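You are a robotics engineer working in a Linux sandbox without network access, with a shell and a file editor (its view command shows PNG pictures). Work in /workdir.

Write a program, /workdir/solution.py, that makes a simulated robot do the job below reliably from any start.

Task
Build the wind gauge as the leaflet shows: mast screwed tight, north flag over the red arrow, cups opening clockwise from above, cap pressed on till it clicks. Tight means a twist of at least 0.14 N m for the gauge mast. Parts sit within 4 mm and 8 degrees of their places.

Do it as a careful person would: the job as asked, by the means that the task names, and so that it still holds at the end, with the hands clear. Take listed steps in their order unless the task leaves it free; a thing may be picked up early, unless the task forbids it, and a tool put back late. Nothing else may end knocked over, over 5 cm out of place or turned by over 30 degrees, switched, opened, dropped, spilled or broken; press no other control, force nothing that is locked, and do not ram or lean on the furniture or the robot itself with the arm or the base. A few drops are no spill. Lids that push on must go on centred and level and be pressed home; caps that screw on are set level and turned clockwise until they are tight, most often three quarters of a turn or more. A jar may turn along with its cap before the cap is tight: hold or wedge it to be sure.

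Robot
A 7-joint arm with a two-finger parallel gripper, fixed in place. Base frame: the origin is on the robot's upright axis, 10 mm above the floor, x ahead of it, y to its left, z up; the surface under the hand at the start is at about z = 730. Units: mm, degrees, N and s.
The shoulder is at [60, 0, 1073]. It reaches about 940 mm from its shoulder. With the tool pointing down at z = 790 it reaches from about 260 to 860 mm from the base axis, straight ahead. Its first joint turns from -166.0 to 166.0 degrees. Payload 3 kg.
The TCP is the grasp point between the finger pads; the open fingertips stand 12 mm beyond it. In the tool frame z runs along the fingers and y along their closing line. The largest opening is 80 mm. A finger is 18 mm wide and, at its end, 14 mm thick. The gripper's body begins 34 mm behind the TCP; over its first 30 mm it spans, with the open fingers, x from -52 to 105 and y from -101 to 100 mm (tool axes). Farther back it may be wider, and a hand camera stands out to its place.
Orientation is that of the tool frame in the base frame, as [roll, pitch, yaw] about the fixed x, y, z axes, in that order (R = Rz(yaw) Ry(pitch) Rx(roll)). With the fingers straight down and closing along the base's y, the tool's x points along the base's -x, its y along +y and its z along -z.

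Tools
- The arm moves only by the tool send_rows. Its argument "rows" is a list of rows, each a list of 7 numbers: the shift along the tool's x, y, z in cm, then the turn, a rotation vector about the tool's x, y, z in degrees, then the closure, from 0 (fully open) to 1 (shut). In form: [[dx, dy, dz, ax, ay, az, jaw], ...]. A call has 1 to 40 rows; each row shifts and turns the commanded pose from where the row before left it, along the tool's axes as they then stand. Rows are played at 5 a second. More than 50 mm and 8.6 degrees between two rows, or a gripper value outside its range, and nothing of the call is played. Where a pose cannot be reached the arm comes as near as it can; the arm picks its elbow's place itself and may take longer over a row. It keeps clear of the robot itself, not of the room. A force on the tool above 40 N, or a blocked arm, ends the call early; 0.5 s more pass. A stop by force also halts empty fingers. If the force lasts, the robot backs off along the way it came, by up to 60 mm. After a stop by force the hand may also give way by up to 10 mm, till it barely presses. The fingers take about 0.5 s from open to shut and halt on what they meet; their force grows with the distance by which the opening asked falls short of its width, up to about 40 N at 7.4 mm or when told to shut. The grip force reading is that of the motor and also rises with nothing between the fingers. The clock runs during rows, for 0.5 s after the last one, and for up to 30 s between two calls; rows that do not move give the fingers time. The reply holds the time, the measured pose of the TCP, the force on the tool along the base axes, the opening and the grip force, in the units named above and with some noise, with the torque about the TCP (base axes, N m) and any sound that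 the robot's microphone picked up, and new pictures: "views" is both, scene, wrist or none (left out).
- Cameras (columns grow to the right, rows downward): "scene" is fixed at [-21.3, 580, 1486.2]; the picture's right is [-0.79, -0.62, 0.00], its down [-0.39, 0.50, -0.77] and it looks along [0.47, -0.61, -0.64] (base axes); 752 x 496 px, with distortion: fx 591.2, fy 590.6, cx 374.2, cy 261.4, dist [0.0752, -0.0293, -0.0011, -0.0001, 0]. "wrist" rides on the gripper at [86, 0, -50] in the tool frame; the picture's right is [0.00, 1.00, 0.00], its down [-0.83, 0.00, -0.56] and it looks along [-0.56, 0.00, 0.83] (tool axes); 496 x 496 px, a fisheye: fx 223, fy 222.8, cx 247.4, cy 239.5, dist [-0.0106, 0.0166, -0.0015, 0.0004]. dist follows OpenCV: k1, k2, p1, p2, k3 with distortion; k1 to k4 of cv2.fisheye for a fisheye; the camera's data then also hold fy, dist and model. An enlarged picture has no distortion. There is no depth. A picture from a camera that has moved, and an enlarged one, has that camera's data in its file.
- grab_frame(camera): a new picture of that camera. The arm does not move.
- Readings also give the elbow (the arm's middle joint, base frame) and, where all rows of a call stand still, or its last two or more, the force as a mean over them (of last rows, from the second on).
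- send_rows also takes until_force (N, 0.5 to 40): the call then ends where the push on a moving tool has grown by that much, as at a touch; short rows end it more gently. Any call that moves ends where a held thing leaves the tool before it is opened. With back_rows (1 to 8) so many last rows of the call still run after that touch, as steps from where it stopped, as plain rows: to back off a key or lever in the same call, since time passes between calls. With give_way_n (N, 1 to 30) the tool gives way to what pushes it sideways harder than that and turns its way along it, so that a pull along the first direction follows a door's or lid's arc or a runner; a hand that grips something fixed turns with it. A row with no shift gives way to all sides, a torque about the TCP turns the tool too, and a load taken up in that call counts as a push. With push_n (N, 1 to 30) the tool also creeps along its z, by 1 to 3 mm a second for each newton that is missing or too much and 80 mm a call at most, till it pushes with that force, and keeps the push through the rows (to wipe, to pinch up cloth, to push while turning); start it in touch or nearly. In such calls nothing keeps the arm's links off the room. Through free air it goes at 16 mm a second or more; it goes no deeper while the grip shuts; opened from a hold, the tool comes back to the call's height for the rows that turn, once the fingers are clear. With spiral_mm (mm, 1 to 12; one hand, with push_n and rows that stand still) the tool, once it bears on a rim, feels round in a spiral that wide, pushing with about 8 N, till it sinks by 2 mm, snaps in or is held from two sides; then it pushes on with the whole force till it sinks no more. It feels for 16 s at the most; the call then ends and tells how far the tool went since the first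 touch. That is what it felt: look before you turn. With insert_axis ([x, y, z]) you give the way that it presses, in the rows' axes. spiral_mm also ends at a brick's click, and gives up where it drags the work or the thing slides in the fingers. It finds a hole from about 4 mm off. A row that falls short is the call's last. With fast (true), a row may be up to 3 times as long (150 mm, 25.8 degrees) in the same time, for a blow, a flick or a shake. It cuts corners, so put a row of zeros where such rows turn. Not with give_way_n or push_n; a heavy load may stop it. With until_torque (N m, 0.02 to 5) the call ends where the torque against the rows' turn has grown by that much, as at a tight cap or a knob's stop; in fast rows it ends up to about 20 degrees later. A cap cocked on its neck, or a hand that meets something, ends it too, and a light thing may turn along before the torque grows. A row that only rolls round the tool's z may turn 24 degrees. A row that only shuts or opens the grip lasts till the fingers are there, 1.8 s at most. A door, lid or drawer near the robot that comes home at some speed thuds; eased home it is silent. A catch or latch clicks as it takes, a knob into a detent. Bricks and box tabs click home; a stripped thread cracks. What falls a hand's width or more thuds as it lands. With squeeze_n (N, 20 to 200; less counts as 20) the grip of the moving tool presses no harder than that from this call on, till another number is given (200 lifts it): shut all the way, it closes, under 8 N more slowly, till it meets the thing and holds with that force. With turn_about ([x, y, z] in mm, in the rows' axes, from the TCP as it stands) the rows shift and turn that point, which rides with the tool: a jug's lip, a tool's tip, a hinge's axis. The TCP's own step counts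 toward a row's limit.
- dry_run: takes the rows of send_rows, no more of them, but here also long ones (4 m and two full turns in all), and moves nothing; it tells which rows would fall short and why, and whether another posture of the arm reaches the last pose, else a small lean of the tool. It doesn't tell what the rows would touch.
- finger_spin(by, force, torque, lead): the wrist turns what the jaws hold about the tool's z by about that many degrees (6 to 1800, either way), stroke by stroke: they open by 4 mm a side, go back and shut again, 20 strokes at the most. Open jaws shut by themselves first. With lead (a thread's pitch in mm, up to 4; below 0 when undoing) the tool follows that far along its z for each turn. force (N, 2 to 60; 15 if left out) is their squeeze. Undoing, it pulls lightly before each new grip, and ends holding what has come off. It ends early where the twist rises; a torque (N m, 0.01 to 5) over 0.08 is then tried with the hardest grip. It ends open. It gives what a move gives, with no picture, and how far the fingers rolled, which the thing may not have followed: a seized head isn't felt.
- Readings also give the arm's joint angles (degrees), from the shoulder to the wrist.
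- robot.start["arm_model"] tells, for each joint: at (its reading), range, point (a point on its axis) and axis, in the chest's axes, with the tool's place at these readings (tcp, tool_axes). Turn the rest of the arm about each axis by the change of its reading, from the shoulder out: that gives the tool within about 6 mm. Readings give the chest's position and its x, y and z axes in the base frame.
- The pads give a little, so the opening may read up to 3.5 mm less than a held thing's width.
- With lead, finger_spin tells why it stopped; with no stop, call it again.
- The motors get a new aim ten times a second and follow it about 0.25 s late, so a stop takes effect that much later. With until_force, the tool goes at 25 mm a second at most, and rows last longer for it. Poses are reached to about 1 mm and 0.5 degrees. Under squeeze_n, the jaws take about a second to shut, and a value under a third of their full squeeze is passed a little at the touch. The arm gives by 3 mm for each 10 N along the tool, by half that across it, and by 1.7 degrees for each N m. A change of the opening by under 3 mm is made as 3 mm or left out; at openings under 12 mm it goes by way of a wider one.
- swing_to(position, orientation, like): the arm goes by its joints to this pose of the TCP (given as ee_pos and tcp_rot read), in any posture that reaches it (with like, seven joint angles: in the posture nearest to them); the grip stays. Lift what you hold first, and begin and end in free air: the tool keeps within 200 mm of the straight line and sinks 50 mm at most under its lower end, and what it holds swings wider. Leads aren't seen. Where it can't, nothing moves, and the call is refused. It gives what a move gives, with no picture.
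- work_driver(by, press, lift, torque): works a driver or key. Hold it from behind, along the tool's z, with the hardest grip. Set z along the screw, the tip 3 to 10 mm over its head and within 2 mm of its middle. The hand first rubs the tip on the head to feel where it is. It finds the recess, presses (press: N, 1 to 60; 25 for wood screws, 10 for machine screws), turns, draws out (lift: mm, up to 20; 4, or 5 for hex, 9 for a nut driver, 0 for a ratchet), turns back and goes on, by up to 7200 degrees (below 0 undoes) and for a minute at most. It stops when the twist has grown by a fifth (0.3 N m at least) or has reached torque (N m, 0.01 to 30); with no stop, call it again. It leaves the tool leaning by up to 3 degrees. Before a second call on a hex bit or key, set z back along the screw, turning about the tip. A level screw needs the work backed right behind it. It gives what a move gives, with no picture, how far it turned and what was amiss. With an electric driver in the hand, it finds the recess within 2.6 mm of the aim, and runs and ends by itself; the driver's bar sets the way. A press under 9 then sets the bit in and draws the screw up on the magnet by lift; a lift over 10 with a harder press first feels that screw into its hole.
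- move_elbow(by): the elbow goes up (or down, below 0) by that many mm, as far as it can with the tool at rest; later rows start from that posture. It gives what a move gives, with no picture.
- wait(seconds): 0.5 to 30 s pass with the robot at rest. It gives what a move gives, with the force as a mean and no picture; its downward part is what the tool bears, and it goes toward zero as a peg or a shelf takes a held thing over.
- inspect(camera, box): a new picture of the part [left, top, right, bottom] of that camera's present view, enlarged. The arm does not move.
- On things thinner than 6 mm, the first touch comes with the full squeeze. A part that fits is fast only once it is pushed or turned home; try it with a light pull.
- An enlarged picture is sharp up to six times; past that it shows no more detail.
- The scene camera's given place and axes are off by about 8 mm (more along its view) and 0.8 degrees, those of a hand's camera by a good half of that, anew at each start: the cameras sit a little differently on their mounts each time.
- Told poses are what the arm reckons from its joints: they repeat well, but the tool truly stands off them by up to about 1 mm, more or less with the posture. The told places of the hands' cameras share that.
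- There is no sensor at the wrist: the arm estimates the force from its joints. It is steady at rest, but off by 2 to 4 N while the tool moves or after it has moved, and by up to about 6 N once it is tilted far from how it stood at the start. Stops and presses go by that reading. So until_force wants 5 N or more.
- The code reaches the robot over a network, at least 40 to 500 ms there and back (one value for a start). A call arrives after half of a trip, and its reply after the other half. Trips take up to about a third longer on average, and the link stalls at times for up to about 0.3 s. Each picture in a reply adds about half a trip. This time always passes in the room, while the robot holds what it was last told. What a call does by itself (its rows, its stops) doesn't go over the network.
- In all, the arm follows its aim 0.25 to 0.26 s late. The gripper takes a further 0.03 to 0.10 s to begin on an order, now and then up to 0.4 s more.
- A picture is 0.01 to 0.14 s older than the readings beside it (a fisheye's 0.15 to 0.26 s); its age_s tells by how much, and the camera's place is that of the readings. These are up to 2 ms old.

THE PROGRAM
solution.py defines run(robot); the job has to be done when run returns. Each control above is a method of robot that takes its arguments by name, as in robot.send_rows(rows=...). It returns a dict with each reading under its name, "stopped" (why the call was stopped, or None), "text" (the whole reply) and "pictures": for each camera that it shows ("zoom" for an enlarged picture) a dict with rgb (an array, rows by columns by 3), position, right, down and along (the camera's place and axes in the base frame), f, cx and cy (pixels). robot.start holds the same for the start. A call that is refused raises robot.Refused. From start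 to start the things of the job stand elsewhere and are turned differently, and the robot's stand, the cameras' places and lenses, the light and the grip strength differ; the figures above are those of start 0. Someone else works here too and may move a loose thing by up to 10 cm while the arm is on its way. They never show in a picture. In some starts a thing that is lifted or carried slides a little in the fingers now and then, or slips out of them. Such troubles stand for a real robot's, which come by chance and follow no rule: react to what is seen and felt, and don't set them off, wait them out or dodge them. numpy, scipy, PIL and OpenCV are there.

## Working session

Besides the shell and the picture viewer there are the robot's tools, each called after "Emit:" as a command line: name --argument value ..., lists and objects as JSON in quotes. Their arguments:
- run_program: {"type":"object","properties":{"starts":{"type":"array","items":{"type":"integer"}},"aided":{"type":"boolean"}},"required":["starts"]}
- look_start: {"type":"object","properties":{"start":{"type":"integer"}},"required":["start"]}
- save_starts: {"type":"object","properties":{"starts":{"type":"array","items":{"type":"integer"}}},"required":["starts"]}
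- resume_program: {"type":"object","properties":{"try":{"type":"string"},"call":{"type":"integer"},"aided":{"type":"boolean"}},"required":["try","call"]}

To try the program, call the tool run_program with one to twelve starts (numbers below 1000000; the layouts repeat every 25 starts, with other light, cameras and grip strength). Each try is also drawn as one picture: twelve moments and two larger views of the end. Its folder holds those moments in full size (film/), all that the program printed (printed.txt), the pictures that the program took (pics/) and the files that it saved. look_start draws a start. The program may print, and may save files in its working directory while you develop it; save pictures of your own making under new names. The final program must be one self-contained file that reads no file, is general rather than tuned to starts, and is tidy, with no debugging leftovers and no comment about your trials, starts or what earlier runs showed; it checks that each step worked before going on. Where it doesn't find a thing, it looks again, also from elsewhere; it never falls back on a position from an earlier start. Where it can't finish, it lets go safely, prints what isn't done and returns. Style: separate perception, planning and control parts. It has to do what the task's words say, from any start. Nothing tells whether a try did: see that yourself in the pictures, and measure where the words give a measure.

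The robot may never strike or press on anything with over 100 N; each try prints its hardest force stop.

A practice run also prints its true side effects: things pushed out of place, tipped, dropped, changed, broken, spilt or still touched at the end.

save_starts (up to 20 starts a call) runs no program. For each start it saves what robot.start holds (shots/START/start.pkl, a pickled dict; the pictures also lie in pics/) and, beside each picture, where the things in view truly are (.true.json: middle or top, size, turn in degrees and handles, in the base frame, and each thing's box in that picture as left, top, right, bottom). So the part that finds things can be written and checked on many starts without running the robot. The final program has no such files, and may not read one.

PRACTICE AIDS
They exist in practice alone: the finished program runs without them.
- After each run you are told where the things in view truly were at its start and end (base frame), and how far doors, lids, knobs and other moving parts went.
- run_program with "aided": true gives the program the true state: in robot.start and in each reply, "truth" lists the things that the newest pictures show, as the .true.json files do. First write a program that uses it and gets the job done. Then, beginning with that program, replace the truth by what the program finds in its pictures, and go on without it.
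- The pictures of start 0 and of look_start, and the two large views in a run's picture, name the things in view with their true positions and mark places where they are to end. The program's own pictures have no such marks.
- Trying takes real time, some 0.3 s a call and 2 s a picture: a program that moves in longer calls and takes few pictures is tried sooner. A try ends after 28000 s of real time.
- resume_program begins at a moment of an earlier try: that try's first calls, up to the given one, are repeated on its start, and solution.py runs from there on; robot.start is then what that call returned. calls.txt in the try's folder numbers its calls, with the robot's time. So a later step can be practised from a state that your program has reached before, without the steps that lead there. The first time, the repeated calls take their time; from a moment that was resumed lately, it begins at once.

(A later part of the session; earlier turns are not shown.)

View /workdir/pics/a.png

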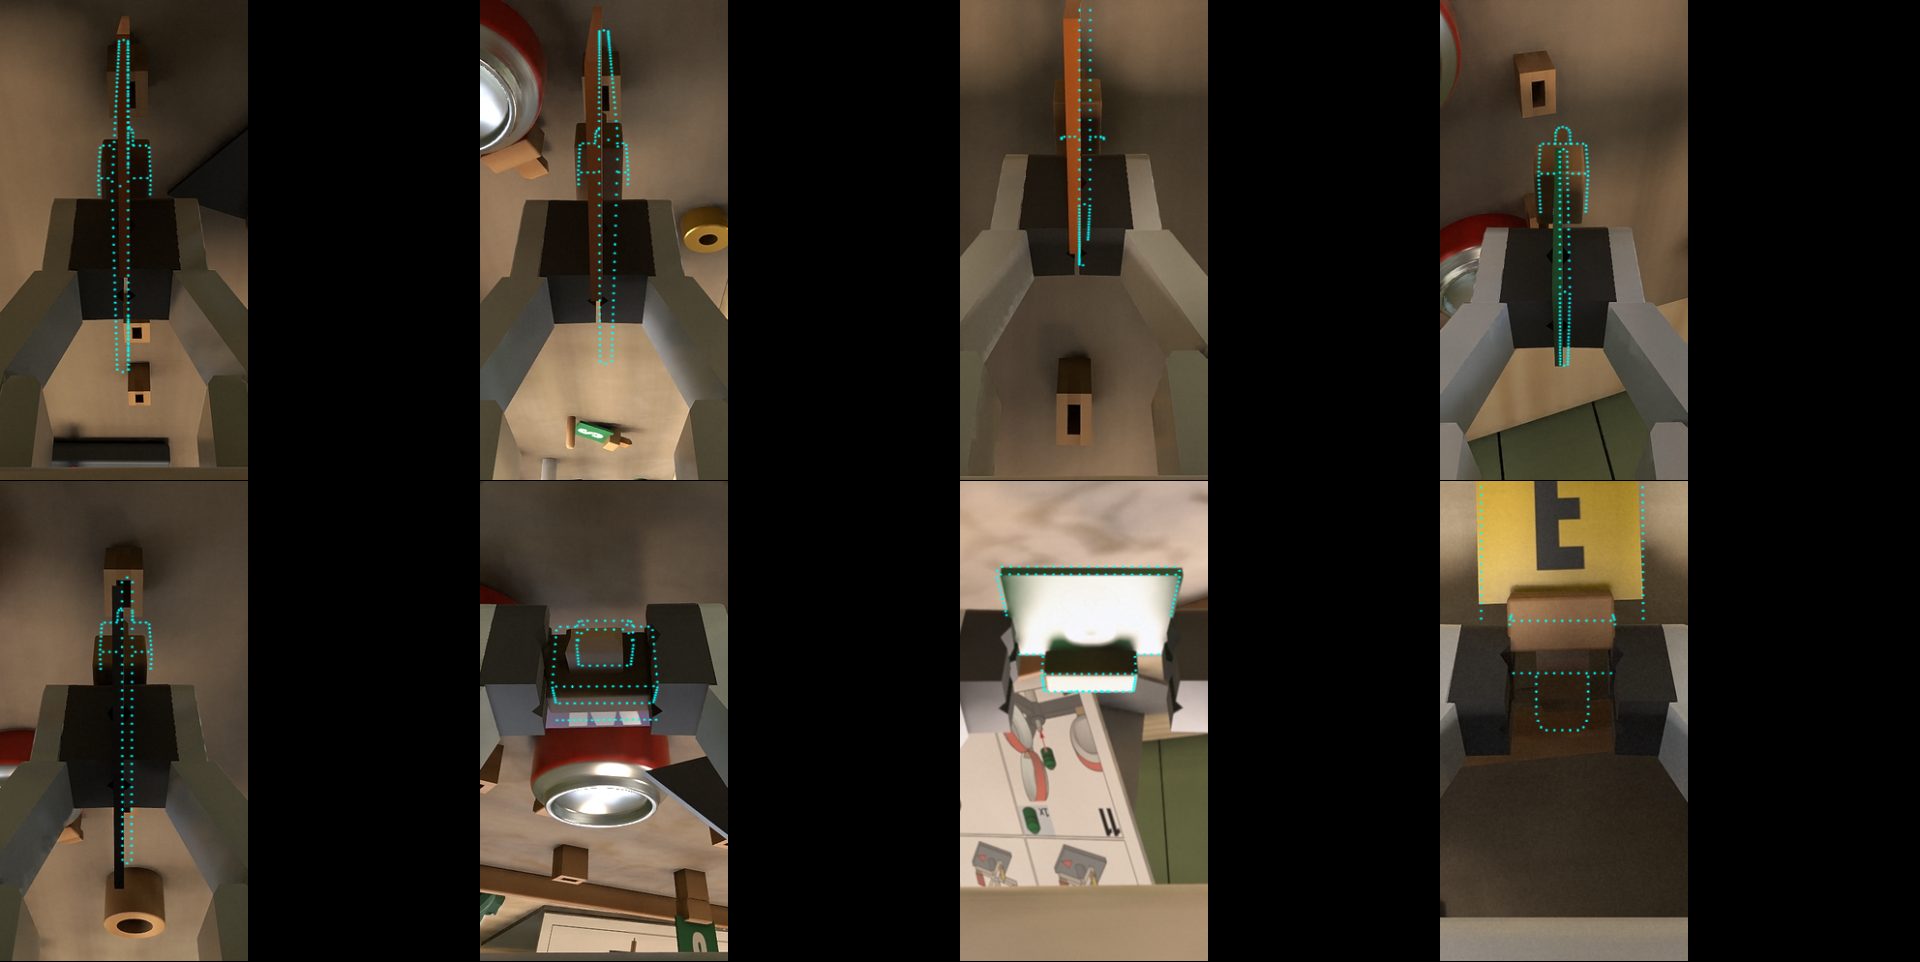

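```bash
cd /workdir && wc -l src/*.py && cat src/20_kit.py
```

```text
   244 src/10_geometry.py
   199 src/20_kit.py
   221 src/30_views.py
   262 src/32_search.py
    34 src/34_calibrate.py
   112 src/36_locate.py
   106 src/40_arm.py
   166 src/42_world.py
   433 src/44_planner.py
    92 src/46_leaflet.py
   159 src/50_control.py
   285 src/52_scout.py
   298 src/54_handler.py
   132 src/60_job.py
  2743 total


# =============================================================================
# The kit: shapes of the parts, and the ways in which they rest and are held
# =============================================================================
# Heights are counted from the tray, on the mast's axis.

BOSS_TOP, SQUARE_TOP, STUD_TOP = 50.2, 64.0, 74.1
ARM_HEIGHT, HUB_HEIGHT, TENON = 14.0, 18.0, 13.1
MAST_FOOT, MAST_LENGTH = 47.0, 164.4
THREAD_LENGTH, THREAD_PITCH = 5.0, 1.25
BEARING_HEIGHT, SLEEVE_HEIGHT, CAP_HEIGHT = 10.0, 58.0, 20.0
CUP_RADIUS, CUP_CENTRE = 29.0, 38.0
BEARING_LEVEL = SQUARE_TOP + MAST_FOOT
BOOM_LEVEL = BEARING_LEVEL + BEARING_HEIGHT
SLEEVE_LEVEL = BOOM_LEVEL + HUB_HEIGHT
ROTOR_LEVEL = SLEEVE_LEVEL + SLEEVE_HEIGHT
MAST_TOP = SQUARE_TOP + MAST_LENGTH
CAP_LEVEL = MAST_TOP - 9.4
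CROSS_REACH, BOOM_REACH, ROTOR_REACH = 75.0, 65.0, 70.0
CUP_AXIS = shift(z=CUP_CENTRE) @ turn("x", -90)
ARROW = Mark([(62.15, 0, 14.5), (29.9, 20.1, 14.5), (29.9, -20.1, 14.5)], UP, "red", depth=2.0)
LIGHT_SQUEEZE, FULL_SQUEEZE = 20.0, 200.0
# The snug twist marks the end of the mast's thread. With the tightening squeeze the pads slip
# on its foot at about 0.2 N m, which is tight and does the thread no harm.
SNUG_TWIST, TIGHTENING_SQUEEZE = 0.085, 30.0


def span(width):
    return -width / 2, width / 2


def base_shape():
    return Shape([box(span(129.35), span(129.35), (0.2, 13.4), "slate"),
                  lathe([(15, 13.4), (15, BOSS_TOP)]),
                  box(span(15.6), span(15.6), (BOSS_TOP, SQUARE_TOP)),
                  lathe([(3.95, SQUARE_TOP), (3.95, STUD_TOP - 1.5), (3, STUD_TOP)])], [ARROW], 2.0)


def spoke_turns(count):
    return [turn("z", 360 * k / count) for k in range(count)]


def spoked_shape(count, slot_radius, hub, hole, paint):
    """A hub with arms that each end in a slot."""
    arm = box((9, slot_radius + 9), span(12.1), (0, ARM_HEIGHT), paint)
    marks = [Mark(hole(hub.corners[:, 2].max()), UP), Mark(hole(0), -UP)]
    for T in spoke_turns(count):
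        marks += [Mark(rectangle(10.45, 4.45, z, slot_radius), normal).moved(T)
                  for z, normal in ((ARM_HEIGHT, UP), (0, -UP))]
    return Shape([hub] + [arm.moved(T) for T in spoke_turns(count)], marks, 2.0)


def spinner_shape(count, slot_radius, paint):
    return spoked_shape(count, slot_radius, lathe([(12, 0), (12, HUB_HEIGHT)], paint), lambda z: circle(4.2, z), paint)


def tube_shape(radius, height, paint):
    marks = [Mark(circle(4.25, height), UP), Mark(circle(4.25, 0), -UP)]
    return Shape([lathe([(radius, 0), (radius, height)], paint)], marks, 1.5)


def footed_shape(solids, marks=()):
    """A part on a wooden foot, whose tenon points down from the origin."""
    tenon = Solid(rectangle(10.1, 4, 0) + rectangle(10.1, 4, 3 - TENON) + rectangle(7.7, 1.6, -TENON), "wood")
    return Shape([box(span(19.8), span(11.5), (0, 9.8), "wood"), tenon, *solids], marks, 1.5)


def flag_shape(paint):
    letter = [(x, 0, z) for x, z in ((-8, 13), (8, 13), (8, 35), (-8, 35))]
    return footed_shape([box(span(32), span(1.6), (8, 40), paint)], [Mark(letter, (0, 1, 0), outlined=False, depth=1.0)])


def cup_shape():
    """The cup opens toward -y."""
    return footed_shape([lathe([(CUP_RADIUS, -9.6), (CUP_RADIUS, 6.1)], "red", 40).moved(CUP_AXIS),
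                         lathe([(CUP_RADIUS - 1.2, 6.1), (21.5, 11.6)], "steel", 40).moved(CUP_AXIS),
                         lathe([(CUP_RADIUS - 0.3, -9.7), (CUP_RADIUS - 0.3, -9.0)], "steel", 40).moved(CUP_AXIS)])


@dataclass
class Hold:
    """Two opposite sides of a part that the pads can take.

    The pads close along the frame's y. In its x-z plane, patch is where they may
    touch, and each anchor is a place for their middle: (x, z, cost).
    A rough hold has no patch: the part settles between the pads as it will.
    """
    frame: np.ndarray
    width: float
    patch: np.ndarray = None
    anchors: list = ()
    squeeze: float = FULL_SQUEEZE

    @property
    def is_rough(self):
        return self.patch is None


def patch(xs, zs):
    return np.array(list(itertools.product(*(np.arange(low, high + 0.01, 0.5 if xs[0] == xs[1] else 2) for low, high in (xs, zs)))))


def arm_holds(count, length):
    anchors = [(x, 7, 0.5 + (x - 28) / 25) for x in np.linspace(28, length - 9, 4)]
    return [Hold(T, 12.0, patch((16, length), (0, ARM_HEIGHT)), anchors) for T in spoke_turns(count)]


def round_holds(radius, heights, anchors, frame=np.eye(4)):
    return [Hold(frame @ turn("z", angle), 2 * radius, patch((0, 0), heights), [(0, z, cost) for z, cost in anchors])
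            for angle in range(0, 180, 15)]


def foot_holds():
    return [Hold(turn("z", 90), 20.0, patch((-5, 5), (0, 8)), [(0, -2.5, 1.0)]),
            Hold(turn("z", 90), 10.0, patch((-2, 2), (-10, 0)), [(0, -10.5, 2.0)])]


@dataclass(eq=False)
class Kind:
    """A kind of part.

    It looks the same after a turn of period degrees about its z; 0 stands for round.
    rests are the ways in which it usually lies, falls those after a tumble.
    """
    name: str
    shape: Shape
    period: float
    holds: list = ()
    rests: tuple = (np.eye(4),)
    falls: tuple = ()

    def twins(self, step=30):
        """The turns that leave the part looking the same."""
        return [turn("z", angle) for angle in np.arange(0, 360, self.period or step)]

    @property
    def has_tenon(self):
        return self.shape.low[2] < -1


def flag_kind(name, paint):
    edges = Hold(turn("z", 90), 32.0, patch((0, 0), (8, 40)), [(0, z, 0.5) for z in (13, 18, 24, 30, 35)], LIGHT_SQUEEZE)
    faces = Hold(np.eye(4), 1.6, patch((-16, 16), (12, 40)), [(0, 30, 0)])
    return Kind(name + " flag", flag_shape(paint), 180, [edges, faces, *foot_holds()], (turn("x", 100), np.eye(4)))


def vane_kind(name, outline, paint, anchors):
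    faces = Hold(np.eye(4), 1.6, patch((-8, 20), (16, 32)), anchors)
    return Kind(name, footed_shape([sheet(outline, 1.6, paint)]), 360, [faces, *foot_holds()],
                falls=(turn("x", 97), turn("x", -97)))


ON_SIDE, UPSIDE_DOWN = turn("x", 90), turn("x", 180)
BASE = Kind("base", base_shape(), 360)
CROSS = Kind("compass cross",
             spoked_shape(4, CROSS_REACH, box(span(30), span(30), (0, ARM_HEIGHT), "white"),
                          lambda z: rectangle(16.6, 16.6, z), "white"), 90,
             [Hold(turn("z", angle), 42.4, patch((0, 0), (0, ARM_HEIGHT)), [(0, 7, 0)]) for angle in (45, 135)]
             + arm_holds(4, CROSS_REACH + 9))
BOOM = Kind("vane boom", spinner_shape(2, BOOM_REACH, "blue"), 180, arm_holds(2, BOOM_REACH + 9), falls=(UPSIDE_DOWN,))
ROTOR = Kind("three-armed rotor", spinner_shape(3, ROTOR_REACH, "black"), 120, arm_holds(3, ROTOR_REACH + 9),
             falls=(UPSIDE_DOWN,))
BEARING = Kind("brass bearing", tube_shape(11, BEARING_HEIGHT, "brass"), 0,
               round_holds(11, (0, BEARING_HEIGHT), [(5, 0)]), falls=(ON_SIDE,))
SLEEVE = Kind("spacer sleeve", tube_shape(8, SLEEVE_HEIGHT, "pale"), 0,
              round_holds(8, (0, SLEEVE_HEIGHT), [(57, 0), (50, 0)]), falls=(ON_SIDE,))
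CAP = Kind("mast cap", Shape([lathe([(9, 0), (9, 16), (5, CAP_HEIGHT)], "green")], [Mark(circle(4.1, 0), -UP)], 1.5), 0,
           round_holds(9, (0, 16), [(10, 0), (15, 0), (18, 0)]), falls=(ON_SIDE, UPSIDE_DOWN))
MAST = Kind("gauge mast", Shape([lathe([(10, 0), (10, MAST_FOOT)], sides=12),
                                 lathe([(4, MAST_FOOT), (4, MAST_LENGTH - 3), (2.7, MAST_LENGTH)])], spacing=2.0), 0,
            round_holds(4, (MAST_FOOT, MAST_LENGTH - 3), [(MAST_LENGTH - 20, 0)]), falls=(turn("x", 93),))
TAIL = vane_kind("vane tail", [(-12, 8), (45, 8), (55, 50), (15, 50), (-12, 22)], "orange", [(3, 25, 0)])
POINTER = vane_kind("vane pointer", [(-10, 6), (40, 24), (-10, 42)], "black", [(1, 24, 0)])
FLAGS = [flag_kind(*pair) for pair in (("north", "red"), ("east", "yellow"), ("south", "green"), ("west", "purple"))]
NORTH, EAST, SOUTH, WEST = FLAGS
CUP = Kind("wind cup", cup_shape(), 360,
           round_holds(CUP_RADIUS, (-9.6, 6.1), [(-2, 0)], CUP_AXIS) + foot_holds(), (ON_SIDE, turn("x", -90), np.eye(4)))
SPINNERS = (BOOM, ROTOR)
KINDS = [CROSS, BOOM, ROTOR, MAST, TAIL, POINTER, CUP, CUP, CUP, *FLAGS, SLEEVE, CAP, BEARING]

# The tray that carries the base, in the base's frame: x is north, the rim is on the side of +y.
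TABLE_LEVEL, TRAY_FRONT = -9.0, -210.0
HOLDERS = ([shift(165 + 72 * k, -45) for k in range(4)] + [shift(180 + 95 * k, 55) for k in range(3)]
           + [shift(210, -144), shift(330, -144)])
HOLDER = Kind("holder", Shape([box(span(18), span(12), (0, ARM_HEIGHT))], [Mark(rectangle(10.45, 4.45, ARM_HEIGHT), UP)], 1.5), 180)
MAST_RING = shift(100, -150)
FITTINGS = [(Shape([box(span(109), (114, 120), (0, 12))], spacing=3.0), shift(109 * (k - 3.5))) for k in range(8)]
FITTINGS += [(Shape([lathe([(3, 0), (3, 20)], sides=8)], spacing=2.0), shift(-160, -105)),
             (Shape([lathe([(18, 0), (18, 20.5)], sides=16)], spacing=2.0), MAST_RING)]
GROUND = [box(span(872), (TRAY_FRONT, 120), (-60, 0)), box(span(1200), (-255, 600), (-90, TABLE_LEVEL))]
# Beyond the bench's end and behind the work there are other things, which the hand stays away from.
KEEP_OUT = [box((600, 900), (-900, 900), (-100, 900)), box(span(1300), (215, 700), (-100, 45)),
            box((270, 430), (180, 700), (-100, 45))]
LEAFLET = Kind("leaflet", Shape([box(span(420), (0, 1), (0, 302), "white").moved(turn("x", -29))], spacing=6.0), 360)
LEAFLET_BULK = Shape([Solid([(x, y, z) for x in span(424) for y, z in ((-2, -2), (146, 266), (250, -2))])], spacing=6.0)
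LEAFLET_NEAREST = shift(0, 125, TABLE_LEVEL)
# Loose parts may be anywhere in this layer, so the hand only moves slowly in it.
CLUTTER = box(span(1200), (-255, 600), (-90, 55))
```

```bash
cd /workdir && cat src/44_planner.py src/46_leaflet.py
```

```text
# =============================================================================
# Planning: ways for the hand
# =============================================================================

MARGIN, ARM_MARGIN = 0.8, 12.0
FREE_AIR = 20.0
PAD_MIDDLE, FINGERTIP = 3.0, 12.0
HEADROOM = 12.0


@dataclass
class Load:
    """The jaws' opening, and the shape that they hold with its pose in the tool frame."""
    opening: float
    shape: Shape = None
    held: np.ndarray = None

    def clearance(self, obstacles, tool, enough):
        least = obstacles.clearance(hand_shape(round(self.opening)), tool, enough)
        return least if self.shape is None else obstacles.clearance(self.shape, tool @ self.held, least)


@dataclass
class Approach:
    """Tool poses joined by straight lines, from free air to the work, and the posture at the first."""
    poses: list
    posture: np.ndarray


def way_out(tool):
    """The most upward direction along the pads' faces."""
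    closing = tool[:3, 1]
    return unit(UP - closing[2] * closing)


class Router:
    """Finds ways from free air to the work, and swings through free air."""

    def __init__(self, kinematics, world):
        self.kinematics, self.world = kinematics, world

    def arm_room(self, obstacles, posture, enough):
        """By how much the forearm and the wrist exceed their margin, up to enough."""
        (points,), (axes,), _ = self.kinematics.chain(posture)
        forearm = pose(points[5], np.c_[np.cross(axes[5], axes[4]), axes[5], axes[4]])
        wrist = pose(points[5], np.c_[np.cross(axes[6], axes[5]), -axes[5], axes[6]])
        return obstacles.clearance(WRIST, wrist, obstacles.clearance(FOREARM, forearm, enough + ARM_MARGIN)) - ARM_MARGIN

    def room(self, obstacles, postures, load):
        """The clearance of the arm, the hand and its load in each posture, up to FREE_AIR."""
        return (self.arm_room(obstacles, posture, load.clearance(obstacles, tool, FREE_AIR))
                for posture, tool in zip(np.atleast_2d(postures), self.kinematics.chain(postures)[2]))

    def is_free(self, obstacles, posture, load):
        return next(self.room(obstacles, posture, load)) > FREE_AIR - 0.01

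    def follow(self, posture, tool):
        """The posture after a short straight move to this pose, or None where the arm can't follow."""
        (after,), (reached,) = self.kinematics.solve(tool, posture)
        return after if reached and np.abs(after - posture).max() < 30 else None

    def gate(self, tool, posture, load):
        """The nearest pose in free air that a straight move reaches, with its posture; or None."""
        near, wide = self.world.obstacles(), self.world.obstacles(cluttered=True)
        inward = unit((self.kinematics.shoulder - tool[:3, 3]) * (1, 1, 0))
        outward = unit((tool[:3, 3] - self.world.tray[:3, 3]) * (1, 1, 0))
        least, least_for_arm = load.clearance(near, tool, 4.0) - 0.6, self.arm_room(near, posture, 0.0) - 2
        ways = [(way, posture) for way in unit([UP, UP - tool[:3, 2], -tool[:3, 2], 2 * UP + inward, UP + outward])]
        for length in np.arange(0, 330, 8.0):
            open_ways = []
            for way, posture in ways:
                T = shift(*way * length) @ tool
                posture = self.follow(posture, T) if load.clearance(near, T, 4.0) >= least else None
                if posture is not None and self.arm_room(near, posture, 0.0) >= least_for_arm:
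                    if self.is_free(wide, posture, load):
                        return T, posture
                    open_ways.append((way, posture))
            ways = open_ways
        return None

    def approach(self, tool, posture, lift, load):
        """The way to a tool pose that ends with a move against the vector lift, or None."""
        hover = shift(*lift) @ tool
        obstacles = self.world.obstacles()
        for share in np.linspace(0, 1, 4):
            posture = self.follow(posture, shift(*lift * share) @ tool)
            if posture is None or self.arm_room(obstacles, posture, 0.0) < -2:
                return None
        gate = self.gate(hover, posture, load)
        return gate and Approach([gate[0], hover, tool], gate[1])

    def raised(self, posture):
        """Postures with the tool higher up and nearer to the robot."""
        tool = self.kinematics.tool_at(posture)
        inward = (self.kinematics.shoulder - tool[:3, 3]) * (1, 1, 0)
        pull = unit(inward) * np.clip(np.linalg.norm(inward) - 480, -60, 150)
        targets = [shift(*UP * rise + share * pull) @ tool for rise in (50, 120, 200, 280) for share in (0, 1)]
        postures, reached = self.kinematics.solve(np.array(targets), [posture] * len(targets))
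        return list(postures[reached])

    def swings(self, start, end, load):
        """Lists of postures through which the arm can swing from start to end, the best first: short, and with a load over the tray."""
        obstacles = self.world.obstacles(cluttered=True)
        least = min(14.0, *(room - 1 for room in self.room(obstacles, [start, end], load)))
        nodes = [start, end] + self.raised(start) + self.raised(end) + self.raised((start + end) / 2)

        @functools.lru_cache(maxsize=None)
        def is_clear(a, b):
            distance, angle = gap(self.kinematics.tool_at(nodes[a]), self.kinematics.tool_at(nodes[b]))
            count = int(max(distance / 15 + angle / 6, np.abs(nodes[a] - nodes[b]).max() / 4)) + 3
            return all(room >= least for room in self.room(obstacles, np.linspace(nodes[a], nodes[b], count), load))

        @functools.lru_cache(maxsize=None)
        def cost(a, b):
            effort = 25 + np.linalg.norm((nodes[a] - nodes[b]) * JOINT_EFFORT)
            if load.shape is None:
                return effort
            places = apply(inverse(self.world.tray), self.kinematics.chain(np.linspace(nodes[a], nodes[b], 7))[2][:, :3, 3])
            return effort * (1 + np.maximum(TRAY_FRONT + 60 - places[:, 1], 0).mean() / 30)

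        paths = [(0, *stops, 1) for count in range(3) for stops in itertools.permutations(range(2, len(nodes)), count)]
        for path in sorted(paths, key=lambda path: sum(map(cost, path, path[1:]))):
            if all(is_clear(a, b) for a, b in zip(path, path[1:])):
                yield [nodes[k] for k in path[1:]]

    def viewpoints(self, point, distance, sights, mount, start, load):
        """Postures in free air from which the wrist camera sees the point, the best first.

        sights holds (direction of sight, cost) pairs; mount is the camera's pose in the tool frame.
        """
        obstacles = self.world.obstacles(cluttered=True)
        tools, costs = [], []
        for sight, cost in sights:
            for bearing in heading(point - self.kinematics.shoulder) + np.arange(0, 360, 90):
                across = unit(np.cross(sight, turn("z", bearing)[:3, 0]))
                camera = pose(point - distance * sight, np.c_[np.cross(across, sight), across, sight])
                tools.append(camera @ turn("y", 20) @ shift(*-mount[:3, 3]))
                costs.append(cost)
        options = [(cost + self.kinematics.strain(found[0])[0] + np.linalg.norm((found[0] - start) * JOINT_EFFORT) / 100, found[0])
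                   for cost, found in zip(costs, self.kinematics.postures(tools)) if len(found)]
        for _, posture in sorted(options, key=lambda option: option[0]):
            if self.is_free(obstacles, posture, load):
                yield posture


# =============================================================================
# Planning: grips, and transfers of a part from where it lies to where it belongs
# =============================================================================

@dataclass
class Grip:
    """How the hand takes a part: the tool's pose in the part's frame, and the opening on the way there."""
    hold: Hold
    tool: np.ndarray
    opening: float
    cost: float


@dataclass
class Goal:
    """A pose for a part, reached straight down from lift mm above; without a seat, it is on the tray."""
    pose: np.ndarray
    lift: float
    cost: float = 0.0
    seat: Seat = None


@dataclass
class Transfer:
    part: Part
    grip: Grip
    goal: Goal
    cost: float
    way_in: Approach = None


def release_opening(hold):
    return float(np.clip(hold.width + 8, 13, 80))


def seat_goals(kind, seats, cost=0.0):
    return [Goal(seat.pose @ shift(z=drop) @ twin, seat.depth - drop + HEADROOM, cost + drop / 20, seat)
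            for seat in seats for twin in kind.twins() for drop in seat.drops]


def parking_goals(poses, costs=itertools.repeat(0.0)):
    """A part that lay askew may have to be let go a little above the tray."""
    return [Goal(shift(z=drop) @ T, 20, cost + drop / 3) for T, cost in zip(poses, costs) for drop in (0.6, 2, 4, 7, 11)]


def bite(points):
    """How far inside the pads' outline these points of the tool frame lie."""
    return np.minimum(9 - np.abs(points[:, 0]), np.minimum(points[:, 2] + 5.3, FINGERTIP - points[:, 2]))


class Planner:
    """Chooses grips that suit both ends of a transfer."""
    LEANS = range(-80, 81, 5)

    def __init__(self, router):
        self.router, self.kinematics, self.world = router, router.kinematics, router.world
        self.shunned = []

    def grips(self, kind, T, obstacles):
        """The grips on a part at this pose that leave the hand clear of the obstacles."""
        own = apply(T, kind.shape.cloud)
        grips = []
        for hold, flip in itertools.product(kind.holds, (1, -1)):
            frame = T @ hold.frame
            closing, out = flip * frame[:3, 1], way_out(frame)
            if abs(closing[2]) > 0.8:
                continue
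            axes = np.c_[np.cross(closing, -out), closing, -out]
            for lean, (x, z, cost) in itertools.product(self.LEANS, hold.anchors):
                tool = pose(apply(frame, (x, 0, z)), axes) @ turn("y", lean) @ shift(z=-PAD_MIDDLE)
                if not self.kinematics.may_reach(tool):
                    continue
                for spare, penalty in ((12, 0), (6, 0.7)):
                    opening = max(hold.width + spare, 13.0)
                    clear = self._backed_off(tool, out, opening, obstacles)
                    weakness = None if clear is None else self._weakness(hold, frame, clear, own)
                    if weakness is not None:
                        grips.append(Grip(hold, inverse(T) @ clear, opening, cost + penalty + weakness + abs(lean) / 50))
                        break
        return grips

    def rough_grips(self, kind, T, obstacles):
        """Level grips across a part's bulk in all directions, which do to move it to a better place."""
        own = apply(T, kind.shape.cloud)
        grips = []
        for point, yaw, lean in itertools.product((own.mean(axis=0), (own.mean(axis=0) + T[:3, 3]) / 2), range(0, 360, 15),
                                                  range(-20, 61, 10)):
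            tool = shift(*point) @ turn("z", yaw) @ UPSIDE_DOWN @ turn("y", lean) @ shift(z=-PAD_MIDDLE)
            local = apply(inverse(tool), own)
            across = local[np.abs(local[:, 0]) < 11, 1]
            tool, opening = tool @ shift(y=(across.min() + across.max()) / 2), np.ptp(across) + 10
            tool = self._backed_off(tool, UP, opening, obstacles) if opening <= 80 and self.kinematics.may_reach(tool) else None
            if tool is not None:
                local = apply(inverse(tool), own)
                caught = np.sum(bite(local) > 0.5)
                if caught >= 12 and hand_shape(round(opening)).distance(local).min() > MARGIN:
                    hold = Hold(inverse(T) @ tool, np.ptp(across), squeeze=LIGHT_SQUEEZE)
                    grips.append(Grip(hold, hold.frame, opening, 3 + 60 / caught + abs(lean) / 50))
        return grips

    @staticmethod
    def _backed_off(tool, out, opening, obstacles):
        """The tool's pose drawn back just far enough to clear the obstacles, or None."""
        back = 0.0
        for _ in range(6):
            T = shift(*out * back) @ tool
            lack = MARGIN - obstacles.clearance(hand_shape(round(opening)), T, MARGIN)
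            if lack < 0.05:
                return T
            back += lack / out[2]
            if back > 16:
                break
        return None

    @staticmethod
    def _weakness(hold, frame, tool, own):
        """The cost of a small touch between the pads and the part; None where the hand can't hold it so."""
        back = inverse(tool)
        points = apply(back @ frame, np.insert(hold.patch, 1, 0, axis=1))
        depths = bite(points)
        size = np.linalg.norm(np.ptp(points[depths > 0], axis=0)) if depths.max() > 1.5 else 0
        if size < 2.5 or hand_shape(round(hold.width) + 3).distance(apply(back, own)).min() < 0.3:
            return None
        return 12 / size + 2 / depths.max()

    def _ease(self, tools, openings, obstacles, lifts, margin=MARGIN - 0.2):
        """For each tool pose how hard it is to work there; None where it can't be done."""
        results = [None] * len(tools)
        tight = {}
        for k, (tool, opening, moves) in enumerate(zip(tools, openings, lifts)):
            if tool[2, 2] < -0.08 - 0.04 * margin and self.kinematics.may_reach(tool):
                hand = hand_shape(round(opening))
                if obstacles.clearance(hand, tool, MARGIN) > margin:
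                    steps = [shift(*move * share) @ tool for move in moves
                             for share in np.linspace(0, 1, int(np.linalg.norm(move) / 8) + 2)[1:]]
                    least = min(obstacles.clearance(hand, T, 4.0) for T in steps)
                    if least > margin:
                        tight[k] = (4 - least) / 4 + 2 * sum(np.all(np.less(gap(tool, T), (20, 18))) for T in self.shunned)
        for k, found in zip(tight, self.kinematics.postures([tools[k] for k in tight])):
            for posture in found:
                room = self.router.arm_room(obstacles, posture, 20.0)
                if room > margin:
                    results[k] = tight[k] + (20 - room) / 20 + self.kinematics.strain(posture)[0]
                    break
        return results

    def _reachable(self, grips, T, obstacles):
        tools = [T @ grip.tool for grip in grips]
        eases = self._ease(tools, [grip.opening for grip in grips], obstacles, [[30 * way_out(tool)] for tool in tools])
        return sorted((replace(grip, cost=grip.cost + ease) for grip, ease in zip(grips, eases) if ease is not None),
                      key=lambda grip: grip.cost)

    def picks(self, part, rough=False):
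        """The grips with which the arm can take the part, the best first."""
        obstacles = self.world.obstacles(without=(part,))
        grips = (self.rough_grips if rough else self.grips)(part.kind, part.pose, obstacles)
        return self._reachable(grips, part.pose, obstacles)

    def placements(self, part, grips, goals, enough=12, **options):
        """Transfers that bring the part to a goal with one of the grips, the best first."""
        obstacles = self.world.obstacles(without=(part,))
        pairs = sorted((Transfer(part, grip, goal, grip.cost + goal.cost) for grip in grips for goal in goals), key=lambda t: t.cost)
        found = []
        for first in range(0, min(len(pairs), 20000), 200):
            batch = pairs[first:first + 200]
            if len(found) >= enough and found[enough - 1].cost < batch[0].cost + 0.5:
                break
            tools = [t.goal.pose @ t.grip.tool for t in batch]
            eases = self._ease(tools, [release_opening(t.grip.hold) for t in batch], obstacles,
                               [[t.goal.lift * UP, 25 * way_out(tool)] for t, tool in zip(batch, tools)], **options)
            found += [replace(t, cost=t.cost + ease) for t, ease in zip(batch, eases) if ease is not None]
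            found.sort(key=lambda t: t.cost)
        return found

    def way_to_pick(self, part, grip):
        tool = part.pose @ grip.tool
        return self.way(tool, 30 * way_out(tool), Load(grip.opening))

    def way_to_place(self, transfer):
        load = Load(transfer.grip.hold.width, transfer.part.kind.shape, inverse(transfer.grip.tool))
        with self.world.supposing(transfer.part):
            return self.way(transfer.goal.pose @ transfer.grip.tool, transfer.goal.lift * UP, load)

    def way(self, tool, lift, load):
        ways = (self.router.approach(tool, posture, lift, load) for posture in self.kinematics.postures([tool])[0])
        return next(filter(None, ways), None)

    def _ways_down(self, tools, opening):
        """The ways down to these poses of the empty hand, the easiest first."""
        eases = self._ease(tools, [opening] * len(tools), self.world.obstacles(), [[30 * UP]] * len(tools))
        ranked = sorted((ease, k) for k, ease in enumerate(eases) if ease is not None)
        return filter(None, (self.way(tools[k], 30 * UP, Load(opening)) for _, k in ranked))

    def ways_from_above(self, T, opening):
        """Ways for the empty hand to a pose's origin, pointing down its z."""
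        return self._ways_down([T @ turn("z", yaw) @ UPSIDE_DOWN for yaw in range(0, 360, 15)], opening)

    def ways_from_aside(self, T, opening, sweep):
        """Ways for the pads to either side of a pose's origin, from which the hand can sweep clockwise about its z."""
        obstacles = self.world.obstacles()

        def arc(tool):
            return [T @ turn("z", -angle) @ inverse(T) @ tool for angle in np.linspace(0, sweep, 5)]

        def arm_follows(way):
            posture, (gate, _, tool) = way.posture, way.poses
            for step in [shift(*(gate - tool)[:3, 3] * share) @ tool for share in np.linspace(1, 0, 8)] + arc(tool):
                posture = self.router.follow(posture, step)
                if posture is None or self.router.arm_room(obstacles, posture, 0.0) < -2:
                    return False
            return True

        tools = [T @ turn("z", yaw) @ UPSIDE_DOWN @ turn("y", lean) @ shift(z=-PAD_MIDDLE)
                 for yaw in range(0, 360, 2) for lean in (-60, -55, 80)]
        tools = [tool for tool in tools if all(Load(opening).clearance(obstacles, step, 2.0) > 1.5 for step in arc(tool))]
        return filter(arm_follows, self._ways_down(tools, opening))

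    def direct(self, part, grips, goals):
        """The best transfer of the part to one of the goals, or None."""
        ways = {}
        for transfer in self.placements(part, grips, goals)[:40]:
            if id(transfer.grip) not in ways:
                ways[id(transfer.grip)] = self.way_to_pick(part, transfer.grip)
            transfer.way_in = ways[id(transfer.grip)]
            if transfer.way_in and self.way_to_place(transfer):
                return transfer
        return None

    def free_spots(self, part, count=7):
        """Clear places on the tray for the part, the handiest first."""
        spots = apply(self.world.tray, [(x, y, 0) for x in range(-400, 401, 20) for y in range(-170, 81, 20)])
        points = np.concatenate(self.world.obstacles(without=(part,)).clouds)
        tall = np.r_[points[points[:, 2] > self.world.tray[2, 3] + 35], apply(self.world.base.pose, circle(100, 0))]
        room = cKDTree(np.r_[points, tall][:, :2]).query(spots[:, :2])[0] - part.kind.shape.radius
        elbow_room = cKDTree(tall[:, :2]).query(spots[:, :2])[0]
        reach = np.linalg.norm((spots - self.kinematics.shoulder)[:, :2], axis=1)
        merit = np.minimum(room, 40) / 20 + np.minimum(elbow_room, 150) / 50 - np.abs(reach - 500) / 120
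        chosen = []
        for k in np.argsort(-merit):
            if room[k] > 8 and len(chosen) < count and all(np.linalg.norm(spots[k] - other) > 70 for other in chosen):
                chosen.append(spots[k])
        return chosen

    def parking_poses(self, part, rest):
        """The part's poses at free places and in various directions, for one way of resting."""
        return [set_down(part.kind.shape, turn("z", yaw) @ rest, spot) for spot in self.free_spots(part) for yaw in range(0, 360, 30)]

    @staticmethod
    def tray_rests(kind):
        return [rest for rest in kind.rests if not kind.has_tenon or rest[2, 2] < 0.5] or kind.falls

    def staged(self, part, grips, goals):
        """The best transfer to a free place from which another grip brings the part to a goal, or None."""
        obstacles = self.world.obstacles(without=(part,))
        ground = Obstacles(obstacles.blocks, obstacles.clouds[-1:])
        poses, costs = [], []
        for family in filter(None, (self.parking_poses(part, rest) for rest in self.tray_rests(part.kind) if grips)):
            finals = {}
            for transfer in self.placements(part, self.grips(part.kind, family[0], ground), goals, enough=30)[:40]:
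                if len(finals) < 12 and id(transfer.grip) not in finals and self.way_to_place(transfer):
                    finals[id(transfer.grip)] = replace(transfer.grip, cost=transfer.cost)
            for T in family:
                reachable = self._reachable(list(finals.values()), T, obstacles)
                if reachable:
                    poses.append(T)
                    costs.append(reachable[0].cost + 1.5 / len(reachable))
        return self.direct(part, thinned(np.array(grips), 40), parking_goals(poses, costs))

    def aside(self, part, stands=()):
        """The best transfer to one of the stands or to any other free place, or None."""
        def elsewhere(rests):
            poses = [T for rest in rests for T in self.parking_poses(part, rest)
                     if np.linalg.norm(apply(T, part.kind.shape.middle) - part.middle) > 60]
            return parking_goals(poses, np.linspace(0, 2, len(poses)))

        grips = thinned(np.array(self.picks(part)), 40)
        transfer = self.direct(part, grips, seat_goals(part.kind, stands)) if part.kind.has_tenon else None
        if transfer or part.seat:
            return transfer
        return (self.direct(part, grips, elsewhere(self.tray_rests(part.kind)))
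                or self.direct(part, self.picks(part, rough=True)[:40], elsewhere([pose(axes=part.pose[:3, :3])])))

    def toward(self, part, goals):
        """The next transfer on the part's way to a goal, or None. Where no one grip does, it is first laid down elsewhere."""
        grips = self.picks(part)
        return self.direct(part, grips, goals) or self.staged(part, grips, goals) or (self.aside(part) if len(grips) < 15 else None)


# =============================================================================
# Planning: the steps of the leaflet
# =============================================================================

class Assembly:
    """Which part goes where, in the leaflet's order.

    A lying flag has to be brought in from the side, past an empty arm of the cross. So the
    south flag goes in last, from above, and is stood up in a holder while that can still be done.
    """

    def __init__(self, planner):
        self.planner, self.world = planner, planner.world
        base, cross, mast, boom, rotor = self.world.base, *map(self.world.part, (CROSS, MAST, BOOM, ROTOR))

        def on_mast(level, yaw=0.0, **more):
            return [Seat(mast, shift(z=level - SQUARE_TOP) @ turn("z", yaw), MAST_TOP - level, **more)]

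        self.compass = {flag: slot(cross, -90 * k, CROSS_REACH) for k, flag in enumerate(FLAGS)}
        self.racks = [slot(holder) for holder in self.world.holders]
        seats = {CROSS: [Seat(base, shift(z=BOSS_TOP), SQUARE_TOP - BOSS_TOP)],
                 MAST: [Seat(base, shift(z=SQUARE_TOP), STUD_TOP - SQUARE_TOP, (THREAD_LENGTH,), THREAD_LENGTH)],
                 **{flag: [self.compass[flag]] for flag in (NORTH, WEST, EAST, SOUTH)},
                 BEARING: on_mast(BEARING_LEVEL, drops=tuple(range(0, 49, 8))),
                 BOOM: on_mast(BOOM_LEVEL),
                 POINTER: [slot(boom, 180, BOOM_REACH)],
                 TAIL: [slot(boom, 0, BOOM_REACH)],
                 SLEEVE: on_mast(SLEEVE_LEVEL, drops=(0, 6, 12, 20)),
                 ROTOR: on_mast(ROTOR_LEVEL, yaw=90),
                 CUP: [slot(rotor, angle, ROTOR_REACH) for angle in (0, 120, 240)],
                 CAP: on_mast(CAP_LEVEL, drops=(2, 4), proud=2)}
        self.cleared = set()
        self.steps = {part: seats[kind] for kind in seats for part in self.world.parts if part.kind is kind}

    def seats(self, part):
        """The seats that are left for this part."""
        taken = [other.seat for other in self.world.parts if other.mounted and other is not part]
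        return [seat for seat in self.steps[part] if seat not in taken]

    def _roomy(self, part, seats):
        """Those of the seats in which the part would touch nothing else."""
        def room(seat):
            obstacles = self.world.obstacles(without=(part, seat.carrier))
            return min(obstacles.clearance(part.kind.shape, seat.pose @ shift(z=4) @ twin, 4) for twin in part.kind.twins())

        return [seat for seat in seats if room(seat) >= 4]

    def free_racks(self, part):
        """The three free holders that are farthest from the other loose flags."""
        flags = [other.middle for other in self.world.loose_parts() if other.kind in FLAGS and other is not part]
        return sorted(self._roomy(part, self.racks),
                      key=lambda seat: -min((np.linalg.norm(seat.pose[:3, 3] - flag) for flag in flags), default=0))[:3]

    def next_transfer(self, part, seats):
        stands = [seat for seat in self.compass.values() if seat not in (*seats, part.seat)] if part.kind in FLAGS else []
        if part.kind.has_tenon and part.seat not in self.racks:
            stands += [seat for seat in self.racks if seat not in seats]
        goals = seat_goals(part.kind, seats) + seat_goals(part.kind, self._roomy(part, stands), cost=3.0)
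        return self.planner.toward(part, goals) or self.make_room(part, goals)

    def aside(self, part):
        """A transfer that takes the part out of the way. What stands in a holder only goes to another."""
        part.seat = part.seat or next((seat for seat in self.racks if seat.holds(part)), None)
        return self.planner.aside(part, [seat for seat in self.free_racks(part) if seat is not part.seat])

    def make_room(self, part, goals):
        """The transfer that takes away the neighbour which is most in the part's way, or None. None is taken twice."""
        def hindrance(other):
            corners = apply(other.pose, other.kind.shape.corners)
            distances = cdist(corners[:, :2], [part.middle[:2], goals[0].pose[:2, 3]]).min(axis=1)
            return np.max(2 * (corners[:, 2] - self.world.tray[2, 3]) - distances)

        def blocks(other):
            with self.world.supposing(other):
                return self.planner.toward(part, goals) is not None

        others = [other for other in self.world.loose_parts() if other is not part and (other, part) not in self.cleared]
        others = sorted(others, key=hindrance, reverse=True)[:5]
        return next(filter(None, map(self.aside, itertools.chain(filter(blocks, others), others[:2]))), None)

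    def hemmed_in(self):
        """The parts that lie so near the base that the growing gauge would keep the hand from them."""
        parts = []
        with self.world.supposing():
            for k, (part, seats) in enumerate(self.steps.items()):
                if part.pose is not None and np.linalg.norm((part.middle - self.world.base.middle)[:2]) < 330:
                    if len(self.planner.picks(part)) < 25:
                        parts.append(part)
                part.pose = seats[k % len(seats)].pose
        return parts
```

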